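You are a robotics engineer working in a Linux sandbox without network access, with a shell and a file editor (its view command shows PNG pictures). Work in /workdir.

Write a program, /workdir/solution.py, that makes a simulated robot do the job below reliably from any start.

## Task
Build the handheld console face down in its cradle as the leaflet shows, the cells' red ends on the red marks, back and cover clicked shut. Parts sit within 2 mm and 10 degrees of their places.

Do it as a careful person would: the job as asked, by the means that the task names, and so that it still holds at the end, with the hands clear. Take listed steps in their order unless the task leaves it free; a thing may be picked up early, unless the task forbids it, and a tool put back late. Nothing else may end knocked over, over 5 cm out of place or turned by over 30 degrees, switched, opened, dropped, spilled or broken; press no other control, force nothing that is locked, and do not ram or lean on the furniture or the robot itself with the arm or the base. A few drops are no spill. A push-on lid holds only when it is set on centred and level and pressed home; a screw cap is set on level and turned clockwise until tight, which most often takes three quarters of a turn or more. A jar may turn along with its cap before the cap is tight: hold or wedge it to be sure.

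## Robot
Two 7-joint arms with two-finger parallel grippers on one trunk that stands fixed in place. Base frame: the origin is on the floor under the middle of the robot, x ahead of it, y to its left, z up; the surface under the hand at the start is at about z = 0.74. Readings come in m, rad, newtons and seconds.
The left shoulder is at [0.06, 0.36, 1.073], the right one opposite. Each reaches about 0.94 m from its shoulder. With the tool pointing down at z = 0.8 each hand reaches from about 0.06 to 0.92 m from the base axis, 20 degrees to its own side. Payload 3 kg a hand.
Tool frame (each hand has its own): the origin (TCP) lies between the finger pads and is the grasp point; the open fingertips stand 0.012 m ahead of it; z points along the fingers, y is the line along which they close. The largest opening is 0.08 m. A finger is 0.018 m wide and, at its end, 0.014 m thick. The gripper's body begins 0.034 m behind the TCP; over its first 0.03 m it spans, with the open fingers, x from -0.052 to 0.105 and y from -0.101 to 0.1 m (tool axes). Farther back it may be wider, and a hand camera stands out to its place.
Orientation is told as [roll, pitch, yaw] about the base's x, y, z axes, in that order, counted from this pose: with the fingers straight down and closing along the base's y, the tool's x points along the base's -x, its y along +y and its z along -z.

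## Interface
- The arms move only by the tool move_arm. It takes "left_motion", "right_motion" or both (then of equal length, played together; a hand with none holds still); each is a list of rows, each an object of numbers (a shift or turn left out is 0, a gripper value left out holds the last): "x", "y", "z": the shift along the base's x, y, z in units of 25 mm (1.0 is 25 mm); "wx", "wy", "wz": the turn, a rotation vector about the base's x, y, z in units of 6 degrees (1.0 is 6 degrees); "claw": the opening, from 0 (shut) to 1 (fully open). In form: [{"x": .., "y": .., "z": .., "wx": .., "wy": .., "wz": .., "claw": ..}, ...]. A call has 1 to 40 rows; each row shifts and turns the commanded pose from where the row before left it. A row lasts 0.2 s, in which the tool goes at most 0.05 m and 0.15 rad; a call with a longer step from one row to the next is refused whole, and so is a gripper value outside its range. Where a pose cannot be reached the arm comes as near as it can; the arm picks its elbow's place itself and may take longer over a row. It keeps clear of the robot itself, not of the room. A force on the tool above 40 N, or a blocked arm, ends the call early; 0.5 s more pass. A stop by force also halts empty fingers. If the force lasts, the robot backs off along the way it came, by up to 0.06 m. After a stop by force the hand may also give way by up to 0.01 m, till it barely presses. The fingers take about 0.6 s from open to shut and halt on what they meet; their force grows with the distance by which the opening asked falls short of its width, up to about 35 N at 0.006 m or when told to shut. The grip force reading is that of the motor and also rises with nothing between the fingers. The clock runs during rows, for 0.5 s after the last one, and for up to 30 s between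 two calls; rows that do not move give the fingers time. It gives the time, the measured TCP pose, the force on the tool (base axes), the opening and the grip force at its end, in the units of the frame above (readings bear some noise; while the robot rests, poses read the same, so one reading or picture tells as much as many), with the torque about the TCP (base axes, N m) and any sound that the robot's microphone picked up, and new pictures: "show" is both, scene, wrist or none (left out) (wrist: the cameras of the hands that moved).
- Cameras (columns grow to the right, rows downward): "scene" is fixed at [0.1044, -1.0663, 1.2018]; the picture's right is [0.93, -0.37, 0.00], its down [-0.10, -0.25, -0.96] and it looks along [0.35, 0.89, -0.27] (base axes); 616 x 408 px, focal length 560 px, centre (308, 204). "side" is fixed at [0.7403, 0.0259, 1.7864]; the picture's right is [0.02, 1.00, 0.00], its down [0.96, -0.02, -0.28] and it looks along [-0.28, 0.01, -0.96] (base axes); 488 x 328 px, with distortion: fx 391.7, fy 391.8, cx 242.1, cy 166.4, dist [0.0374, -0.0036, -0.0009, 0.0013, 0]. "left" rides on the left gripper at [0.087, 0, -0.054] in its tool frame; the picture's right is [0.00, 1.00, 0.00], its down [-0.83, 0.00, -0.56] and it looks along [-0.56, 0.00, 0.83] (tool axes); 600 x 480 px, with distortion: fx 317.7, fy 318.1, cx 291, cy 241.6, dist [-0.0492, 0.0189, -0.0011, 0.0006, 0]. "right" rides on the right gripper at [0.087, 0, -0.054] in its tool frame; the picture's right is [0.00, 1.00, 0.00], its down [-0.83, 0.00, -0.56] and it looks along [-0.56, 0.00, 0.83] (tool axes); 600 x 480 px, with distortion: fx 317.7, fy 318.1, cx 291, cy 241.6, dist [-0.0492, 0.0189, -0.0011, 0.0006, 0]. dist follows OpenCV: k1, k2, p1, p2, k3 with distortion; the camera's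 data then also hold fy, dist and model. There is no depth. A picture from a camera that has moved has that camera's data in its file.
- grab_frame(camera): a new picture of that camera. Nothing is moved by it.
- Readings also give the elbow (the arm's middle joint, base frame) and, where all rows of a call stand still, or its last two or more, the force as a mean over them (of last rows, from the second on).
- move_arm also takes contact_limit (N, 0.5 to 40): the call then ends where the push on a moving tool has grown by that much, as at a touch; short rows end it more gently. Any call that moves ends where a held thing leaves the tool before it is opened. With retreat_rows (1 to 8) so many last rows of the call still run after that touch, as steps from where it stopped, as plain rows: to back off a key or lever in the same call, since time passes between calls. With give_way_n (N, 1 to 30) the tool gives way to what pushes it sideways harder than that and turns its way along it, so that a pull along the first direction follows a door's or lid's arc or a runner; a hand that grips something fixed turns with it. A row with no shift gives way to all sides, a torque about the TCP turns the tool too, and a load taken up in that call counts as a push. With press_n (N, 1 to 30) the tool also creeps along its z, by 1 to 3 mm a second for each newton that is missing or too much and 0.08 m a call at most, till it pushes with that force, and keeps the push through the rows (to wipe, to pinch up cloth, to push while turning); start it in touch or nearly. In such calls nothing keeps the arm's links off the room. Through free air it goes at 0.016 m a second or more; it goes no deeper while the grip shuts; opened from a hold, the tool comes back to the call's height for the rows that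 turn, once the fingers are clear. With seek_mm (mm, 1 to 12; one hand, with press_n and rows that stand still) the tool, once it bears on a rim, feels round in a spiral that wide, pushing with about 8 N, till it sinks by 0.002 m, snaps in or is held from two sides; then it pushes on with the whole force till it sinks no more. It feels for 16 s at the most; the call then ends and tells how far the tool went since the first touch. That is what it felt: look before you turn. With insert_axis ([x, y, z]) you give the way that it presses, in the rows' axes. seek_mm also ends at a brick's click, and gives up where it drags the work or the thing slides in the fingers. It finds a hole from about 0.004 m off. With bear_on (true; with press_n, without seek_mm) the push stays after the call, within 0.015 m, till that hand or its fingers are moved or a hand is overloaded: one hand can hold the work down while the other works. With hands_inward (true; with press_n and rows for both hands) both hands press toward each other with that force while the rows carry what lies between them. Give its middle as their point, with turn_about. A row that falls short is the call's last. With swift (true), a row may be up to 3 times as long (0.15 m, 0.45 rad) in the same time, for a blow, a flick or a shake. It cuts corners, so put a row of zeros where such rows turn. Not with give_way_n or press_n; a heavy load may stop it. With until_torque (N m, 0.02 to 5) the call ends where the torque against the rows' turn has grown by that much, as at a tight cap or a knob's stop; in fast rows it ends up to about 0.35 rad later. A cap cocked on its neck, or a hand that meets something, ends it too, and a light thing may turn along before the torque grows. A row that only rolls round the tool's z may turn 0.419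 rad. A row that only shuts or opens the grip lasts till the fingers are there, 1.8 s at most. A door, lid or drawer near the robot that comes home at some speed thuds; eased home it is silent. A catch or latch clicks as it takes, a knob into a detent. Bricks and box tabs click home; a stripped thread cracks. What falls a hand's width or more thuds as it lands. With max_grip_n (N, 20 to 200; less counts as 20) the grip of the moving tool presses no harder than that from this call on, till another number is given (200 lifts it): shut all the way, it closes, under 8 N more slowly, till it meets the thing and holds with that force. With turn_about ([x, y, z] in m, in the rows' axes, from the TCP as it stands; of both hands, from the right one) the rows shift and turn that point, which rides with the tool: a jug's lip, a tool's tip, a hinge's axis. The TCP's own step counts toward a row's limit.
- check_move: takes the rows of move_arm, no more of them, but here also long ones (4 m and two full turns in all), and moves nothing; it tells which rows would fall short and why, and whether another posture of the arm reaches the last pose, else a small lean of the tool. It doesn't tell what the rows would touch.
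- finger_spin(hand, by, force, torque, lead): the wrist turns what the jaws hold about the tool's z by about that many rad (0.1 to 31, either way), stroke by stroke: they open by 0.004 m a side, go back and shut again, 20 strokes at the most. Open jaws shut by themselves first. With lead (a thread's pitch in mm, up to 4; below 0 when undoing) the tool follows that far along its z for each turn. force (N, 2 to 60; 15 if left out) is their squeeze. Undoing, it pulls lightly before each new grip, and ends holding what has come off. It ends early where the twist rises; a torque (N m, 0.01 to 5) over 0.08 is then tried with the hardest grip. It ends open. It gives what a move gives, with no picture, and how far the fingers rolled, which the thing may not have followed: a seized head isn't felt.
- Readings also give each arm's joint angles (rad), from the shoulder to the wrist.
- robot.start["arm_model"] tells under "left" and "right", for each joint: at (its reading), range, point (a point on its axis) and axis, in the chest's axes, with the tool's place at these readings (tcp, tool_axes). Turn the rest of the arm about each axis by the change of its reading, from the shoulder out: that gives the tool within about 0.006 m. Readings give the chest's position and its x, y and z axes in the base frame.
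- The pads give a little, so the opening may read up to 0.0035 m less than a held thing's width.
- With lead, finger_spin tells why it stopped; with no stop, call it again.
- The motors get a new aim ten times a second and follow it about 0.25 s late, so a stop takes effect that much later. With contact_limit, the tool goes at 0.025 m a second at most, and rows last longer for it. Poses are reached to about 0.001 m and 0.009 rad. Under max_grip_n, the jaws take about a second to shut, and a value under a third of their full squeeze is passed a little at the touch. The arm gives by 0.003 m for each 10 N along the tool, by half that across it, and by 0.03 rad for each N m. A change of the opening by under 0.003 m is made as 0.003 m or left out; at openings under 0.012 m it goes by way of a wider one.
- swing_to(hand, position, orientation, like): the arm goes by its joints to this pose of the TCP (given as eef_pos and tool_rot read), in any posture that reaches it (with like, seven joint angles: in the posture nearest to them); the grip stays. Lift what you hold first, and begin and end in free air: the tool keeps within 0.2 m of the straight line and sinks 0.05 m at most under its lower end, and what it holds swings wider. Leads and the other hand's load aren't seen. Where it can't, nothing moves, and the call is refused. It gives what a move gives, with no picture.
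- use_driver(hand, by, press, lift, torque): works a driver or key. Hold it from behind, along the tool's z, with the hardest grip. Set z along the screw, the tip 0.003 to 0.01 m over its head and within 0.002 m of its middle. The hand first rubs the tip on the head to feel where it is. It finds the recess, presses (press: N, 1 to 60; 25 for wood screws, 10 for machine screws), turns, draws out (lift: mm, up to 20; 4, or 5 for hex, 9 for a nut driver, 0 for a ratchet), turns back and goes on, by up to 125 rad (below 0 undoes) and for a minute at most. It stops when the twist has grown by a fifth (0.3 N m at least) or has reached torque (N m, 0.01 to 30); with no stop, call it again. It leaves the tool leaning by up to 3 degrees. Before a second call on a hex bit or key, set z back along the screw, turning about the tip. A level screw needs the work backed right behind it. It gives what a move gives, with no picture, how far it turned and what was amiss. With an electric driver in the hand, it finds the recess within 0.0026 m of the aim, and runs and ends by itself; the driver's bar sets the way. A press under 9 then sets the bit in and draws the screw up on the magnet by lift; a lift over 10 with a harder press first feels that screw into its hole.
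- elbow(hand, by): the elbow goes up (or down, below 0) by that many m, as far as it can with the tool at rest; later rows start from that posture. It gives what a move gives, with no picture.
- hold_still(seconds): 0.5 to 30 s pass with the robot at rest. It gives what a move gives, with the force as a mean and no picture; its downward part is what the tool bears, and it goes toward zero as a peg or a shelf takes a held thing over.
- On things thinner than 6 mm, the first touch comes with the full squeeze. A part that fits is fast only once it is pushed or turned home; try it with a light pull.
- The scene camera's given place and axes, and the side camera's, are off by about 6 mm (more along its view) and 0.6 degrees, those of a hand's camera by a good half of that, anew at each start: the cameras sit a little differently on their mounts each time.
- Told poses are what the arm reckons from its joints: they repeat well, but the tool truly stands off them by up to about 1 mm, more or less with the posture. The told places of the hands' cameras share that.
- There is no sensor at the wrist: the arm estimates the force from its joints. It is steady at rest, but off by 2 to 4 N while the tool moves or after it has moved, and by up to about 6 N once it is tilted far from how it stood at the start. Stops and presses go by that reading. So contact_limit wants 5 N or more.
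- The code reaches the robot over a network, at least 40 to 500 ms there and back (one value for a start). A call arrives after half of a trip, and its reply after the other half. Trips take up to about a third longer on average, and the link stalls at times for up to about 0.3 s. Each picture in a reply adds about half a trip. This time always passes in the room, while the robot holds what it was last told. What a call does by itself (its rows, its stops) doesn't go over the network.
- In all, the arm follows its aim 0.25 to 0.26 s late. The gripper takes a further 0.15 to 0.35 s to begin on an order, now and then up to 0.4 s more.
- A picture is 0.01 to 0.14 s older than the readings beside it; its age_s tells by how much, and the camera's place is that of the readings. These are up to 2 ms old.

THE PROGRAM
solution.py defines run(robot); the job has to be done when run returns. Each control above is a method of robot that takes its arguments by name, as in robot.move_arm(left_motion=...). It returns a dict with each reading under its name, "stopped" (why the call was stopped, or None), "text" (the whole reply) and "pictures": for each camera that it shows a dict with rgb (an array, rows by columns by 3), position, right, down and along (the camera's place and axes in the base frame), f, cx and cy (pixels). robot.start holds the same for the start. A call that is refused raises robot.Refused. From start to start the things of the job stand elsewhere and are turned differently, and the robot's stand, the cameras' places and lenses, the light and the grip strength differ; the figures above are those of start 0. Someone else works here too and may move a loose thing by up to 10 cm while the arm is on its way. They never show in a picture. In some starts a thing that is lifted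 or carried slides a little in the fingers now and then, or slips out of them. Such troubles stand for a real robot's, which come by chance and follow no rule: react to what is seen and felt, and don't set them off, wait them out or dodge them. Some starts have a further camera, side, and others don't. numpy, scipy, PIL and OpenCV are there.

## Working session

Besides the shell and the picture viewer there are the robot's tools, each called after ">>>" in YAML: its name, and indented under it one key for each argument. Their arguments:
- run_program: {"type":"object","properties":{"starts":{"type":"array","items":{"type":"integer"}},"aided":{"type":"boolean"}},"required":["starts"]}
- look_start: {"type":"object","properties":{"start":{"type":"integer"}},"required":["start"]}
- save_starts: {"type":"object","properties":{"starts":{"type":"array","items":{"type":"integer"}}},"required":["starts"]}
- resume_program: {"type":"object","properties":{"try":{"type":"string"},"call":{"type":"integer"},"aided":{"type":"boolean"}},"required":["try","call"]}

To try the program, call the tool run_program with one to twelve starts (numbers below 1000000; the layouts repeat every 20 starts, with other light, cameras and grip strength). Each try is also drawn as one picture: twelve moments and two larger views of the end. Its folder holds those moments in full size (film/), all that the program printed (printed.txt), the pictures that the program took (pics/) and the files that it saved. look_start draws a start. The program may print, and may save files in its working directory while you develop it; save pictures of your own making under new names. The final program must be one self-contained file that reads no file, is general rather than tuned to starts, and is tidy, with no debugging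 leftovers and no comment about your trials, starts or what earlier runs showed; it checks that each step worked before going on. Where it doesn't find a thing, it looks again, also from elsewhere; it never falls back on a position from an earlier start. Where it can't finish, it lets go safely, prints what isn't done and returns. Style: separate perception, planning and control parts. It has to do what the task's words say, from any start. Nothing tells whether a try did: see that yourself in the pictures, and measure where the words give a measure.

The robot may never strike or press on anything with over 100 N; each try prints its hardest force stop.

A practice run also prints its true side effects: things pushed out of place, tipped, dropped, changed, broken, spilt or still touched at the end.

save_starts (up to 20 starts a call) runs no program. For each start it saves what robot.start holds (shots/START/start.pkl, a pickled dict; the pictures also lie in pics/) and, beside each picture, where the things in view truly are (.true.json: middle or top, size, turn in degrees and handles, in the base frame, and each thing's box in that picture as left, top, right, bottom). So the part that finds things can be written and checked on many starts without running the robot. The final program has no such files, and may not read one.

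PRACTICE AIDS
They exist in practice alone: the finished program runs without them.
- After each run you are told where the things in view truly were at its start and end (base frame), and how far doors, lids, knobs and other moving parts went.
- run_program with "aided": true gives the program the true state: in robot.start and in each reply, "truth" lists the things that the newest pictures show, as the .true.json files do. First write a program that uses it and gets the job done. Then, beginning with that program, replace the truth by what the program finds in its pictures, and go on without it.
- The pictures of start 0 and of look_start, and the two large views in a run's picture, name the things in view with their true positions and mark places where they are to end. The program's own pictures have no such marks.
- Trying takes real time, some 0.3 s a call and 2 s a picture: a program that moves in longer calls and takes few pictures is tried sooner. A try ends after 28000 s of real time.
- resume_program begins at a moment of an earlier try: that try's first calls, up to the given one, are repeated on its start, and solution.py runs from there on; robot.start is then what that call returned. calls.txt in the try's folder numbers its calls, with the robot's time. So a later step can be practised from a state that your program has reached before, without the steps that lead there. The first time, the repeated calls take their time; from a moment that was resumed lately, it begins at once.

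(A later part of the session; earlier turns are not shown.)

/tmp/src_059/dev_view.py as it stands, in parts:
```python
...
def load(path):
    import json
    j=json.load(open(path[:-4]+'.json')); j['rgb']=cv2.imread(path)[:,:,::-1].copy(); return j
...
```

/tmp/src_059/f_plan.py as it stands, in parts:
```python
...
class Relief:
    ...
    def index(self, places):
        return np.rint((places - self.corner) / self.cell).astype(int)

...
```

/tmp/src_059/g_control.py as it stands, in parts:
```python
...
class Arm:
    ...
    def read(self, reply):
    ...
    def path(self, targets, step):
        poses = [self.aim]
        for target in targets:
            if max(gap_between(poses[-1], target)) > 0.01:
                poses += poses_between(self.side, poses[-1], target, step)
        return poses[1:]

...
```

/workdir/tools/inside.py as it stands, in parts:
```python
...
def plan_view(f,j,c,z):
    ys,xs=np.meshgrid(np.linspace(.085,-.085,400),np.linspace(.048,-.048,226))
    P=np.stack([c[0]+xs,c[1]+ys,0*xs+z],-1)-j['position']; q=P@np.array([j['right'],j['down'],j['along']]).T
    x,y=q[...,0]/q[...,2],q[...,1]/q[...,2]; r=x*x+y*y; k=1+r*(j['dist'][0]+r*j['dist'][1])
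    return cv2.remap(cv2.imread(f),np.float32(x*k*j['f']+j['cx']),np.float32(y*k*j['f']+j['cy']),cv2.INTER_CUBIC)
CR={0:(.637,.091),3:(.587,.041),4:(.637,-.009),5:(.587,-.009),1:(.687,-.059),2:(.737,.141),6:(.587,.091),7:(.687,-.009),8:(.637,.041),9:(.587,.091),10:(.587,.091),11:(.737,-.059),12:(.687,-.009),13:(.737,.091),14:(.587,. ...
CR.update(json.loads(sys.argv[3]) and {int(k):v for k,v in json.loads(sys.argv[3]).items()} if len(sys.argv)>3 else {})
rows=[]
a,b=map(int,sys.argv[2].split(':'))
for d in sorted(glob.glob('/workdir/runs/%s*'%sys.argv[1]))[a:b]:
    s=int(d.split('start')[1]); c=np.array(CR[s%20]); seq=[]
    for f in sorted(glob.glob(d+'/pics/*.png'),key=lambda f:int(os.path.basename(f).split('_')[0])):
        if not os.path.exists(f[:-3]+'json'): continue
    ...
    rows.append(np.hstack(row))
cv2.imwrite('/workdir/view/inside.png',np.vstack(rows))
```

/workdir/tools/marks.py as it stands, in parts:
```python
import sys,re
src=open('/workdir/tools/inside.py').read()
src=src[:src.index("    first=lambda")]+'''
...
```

View /workdir/view/inside_a.png

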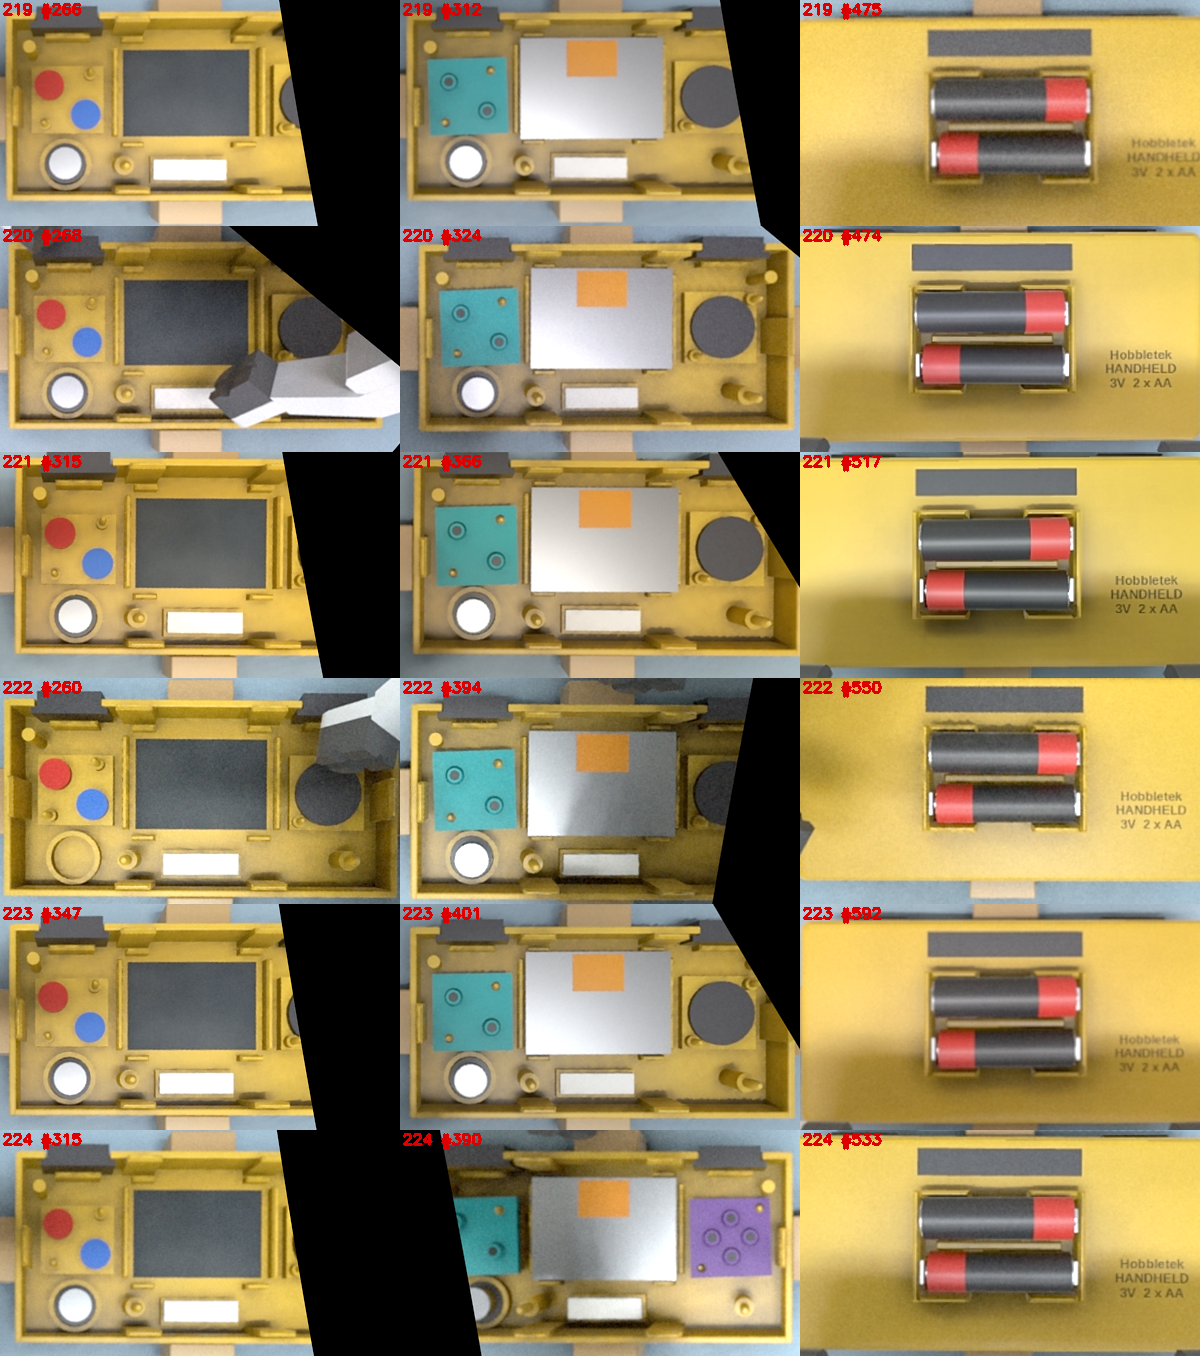

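View /workdir/view/inside_b.png

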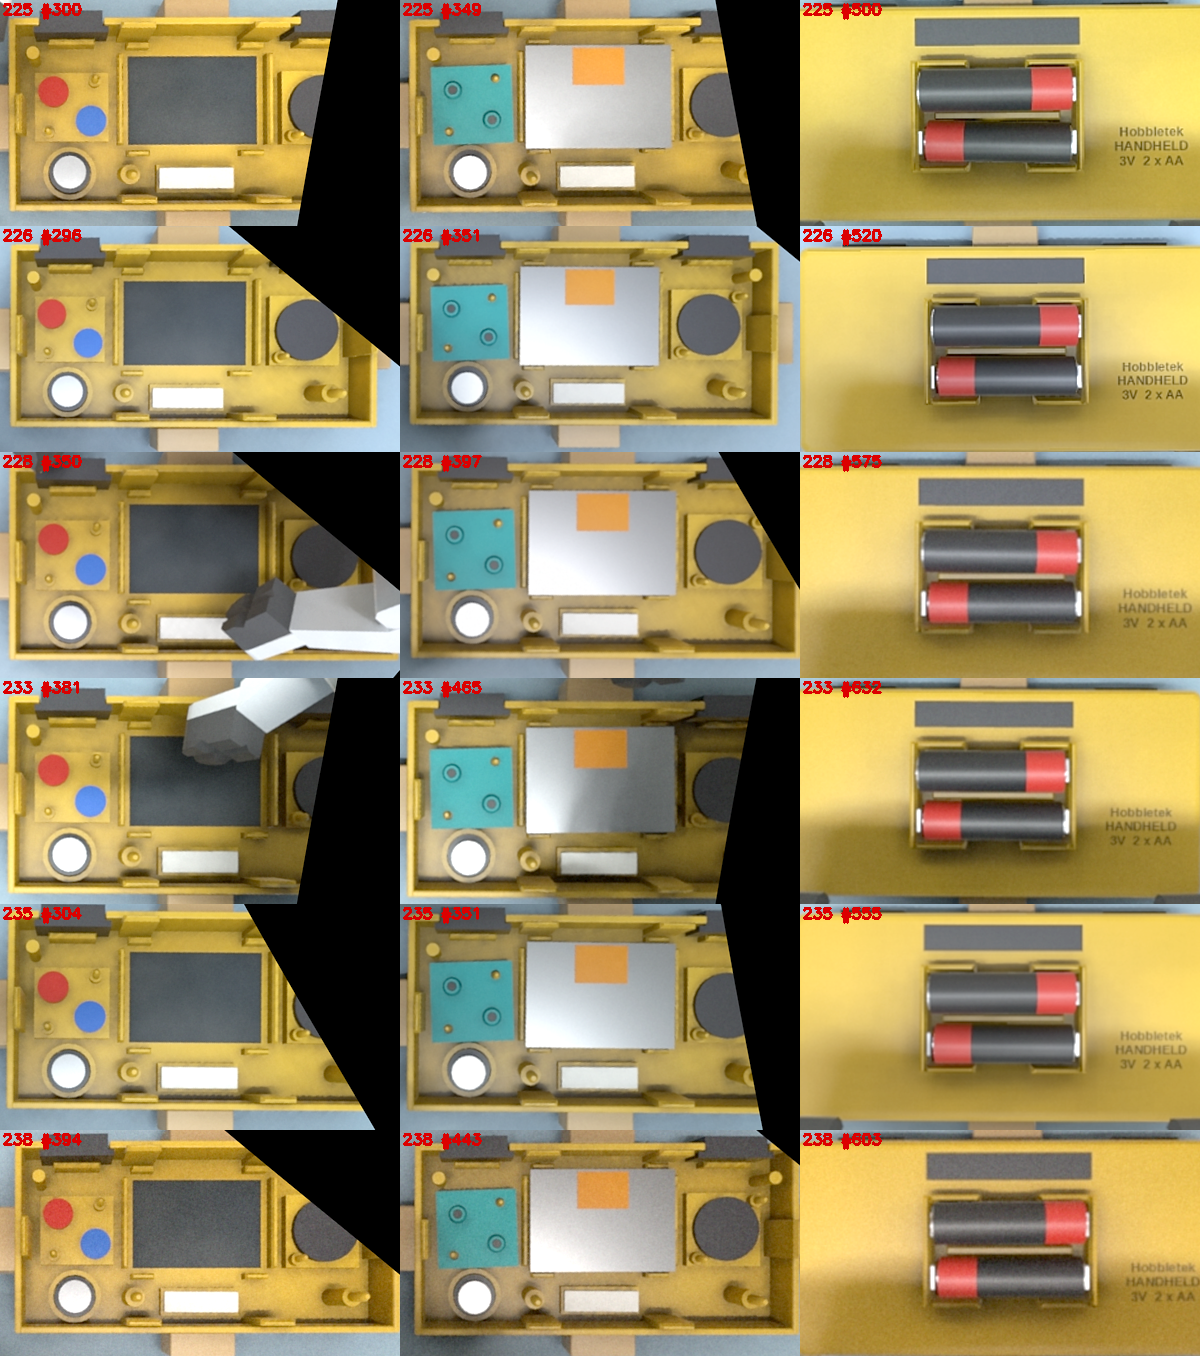

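```bash
cd /workdir && cat > tools/inside2.py <<'E'
import sys,glob,json,os,numpy as np,cv2
src=open('/workdir/tools/inside.py').read(); exec(src[:src.index('CR.update')])
rows=[]
for name in ('059_start215','060_start238','060_start228','059_start208','059_start209','059_start212'):
    s=int(name[-3:]); c=np.array(CR[s%20]); best=[]
    for f in sorted(glob.glob('/workdir/runs/'+name+'/pics/*.png')):
        if not os.path.exists(f[:-3]+'json'): continue
        j=json.load(open(f[:-3]+'json'))
        if 'dist' not in j or j['f']>340: continue
        q=np.array([j['right'],j['down'],j['along']])@(np.r_[c,.768]-j['position'])
        if not(0.1<q[2]<0.23 and abs(q[0])<0.09 and abs(q[1])<0.09): continue
        im=plan_view(f,j,c,.768); B,G,R=np.float32(cv2.blur(im,(5,5))).transpose(2,0,1)+0.01
        t=((G/R>1.6)&(B/G>0.8))[70:140,40:110].mean(); p=((R/G>1.15)&(B/G>1.3))[70:140,290:360].mean()
        best.append((min(t,p),int(os.path.basename(f).split('_')[0]),im))
    _,n,im=max(best,key=lambda b:b[0]); im=np.clip(255*(im/np.percentile(im,98))**0.7,0,255).astype(np.uint8); cv2.putText(im,'%d #%d'%(s,n),(2,14),0,0.5,(0,0,220),2); rows.append(im)
cv2.imwrite('/workdir/view/inside.png',np.vstack([np.hstack(rows[k:k+3]) for k in (0,3)]))
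E
OMP_NUM_THREADS=1 python3 tools/inside2.py
```

```text
(no output)
```

View /workdir/view/inside.png

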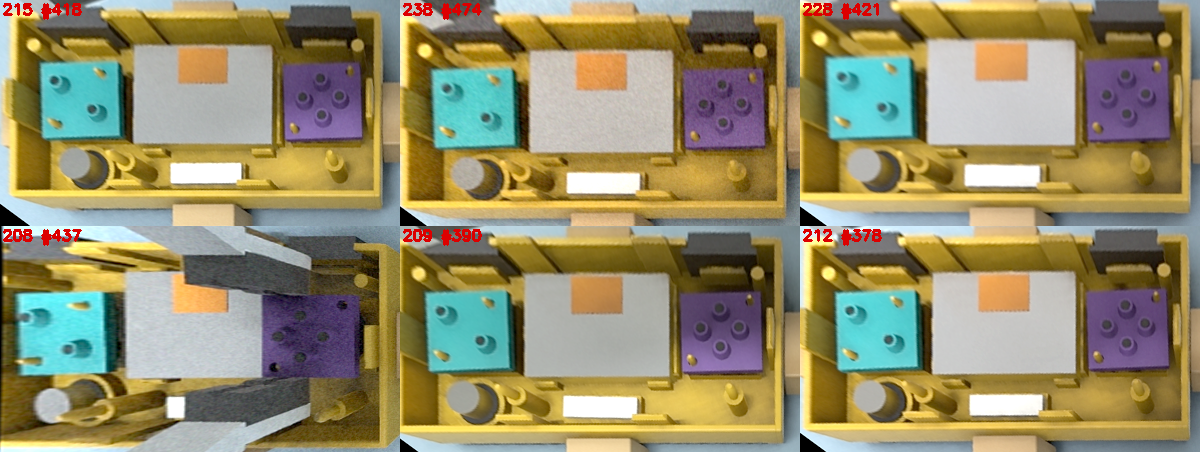

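```bash
cd /workdir && cmp solution.py /tmp/solution_059.py && echo "solution.py is the tested file"; grep -n "^# [A-Z]" solution.py | cut -c1-150; grep -niE "start [0-9]|trial|earlier run|debug|todo|layout|truth|open\(|imread|pickle" solution.py; python3 - <<'E'
import ast,re
s=open('/workdir/solution.py').read(); t=ast.parse(s)
names=[n.name for n in ast.walk(t) if isinstance(n,(ast.FunctionDef,ast.ClassDef))]+[x.id for n in t.body if isinstance(n,ast.Assign) for tt in n.targets for x in ast.walk(tt) if isinstance(x,ast.Name)]
print('unused:',[n for n in set(names) if len(re.findall(r'\b'+n+r'\b',s))<2 and not n.startswith('__') and n!='run'])
E
tail -18 solution.py
```

```text
solution.py is the tested file
12:# Geometry. Lengths are in mm, angles in degrees, poses are 4 x 4 matrices.
219:# The kit and its bench. Each part is drawn as it lies in the finished console,
221:# Seats and fixtures are told from the middle of the front shell's underside.
406:# The hand, in the tool's axes.
433:# Perception: fitting a shape's edges to pictures.
444:# The rays on which materials lie in log(R/G), log(B/G), with the board's mat as the origin.
661:# Perception: finding the shell and the loose parts.
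1150:# Planning: reach, room, routes, viewpoints and grasps.
1563:# Control: the arms.
1784:# Control: looking round the bench.
1962:# Control: the job.
unused: []
            self.draw_along((carry(seat, part.crown * EZ) - carry(pose, part.crown * EZ)) * (1, 1, 0))
        self.clicked |= arm.clicks > clicks
        arm.rise(30)
        self.expect(seat)


def run(robot):
    crew, parts = Crew(robot, TABLE_HEIGHT), kit()
    scout, seated = Scout(crew), crew.bench.seated
    try:
        crew.persist(scout.get_bearings, 3, 'find the bench')
        for part in parts:
            crew.persist(Fitter(scout, part).step, 30, f'seat the {part.name}')
            seated.append(part)
        print('The console is built.')
    except DeadEnd as dead_end:
        print(f'Stopped: {dead_end}. Not fitted: {", ".join(part.name for part in parts[len(seated):])}.')
    crew.stand_clear()
```

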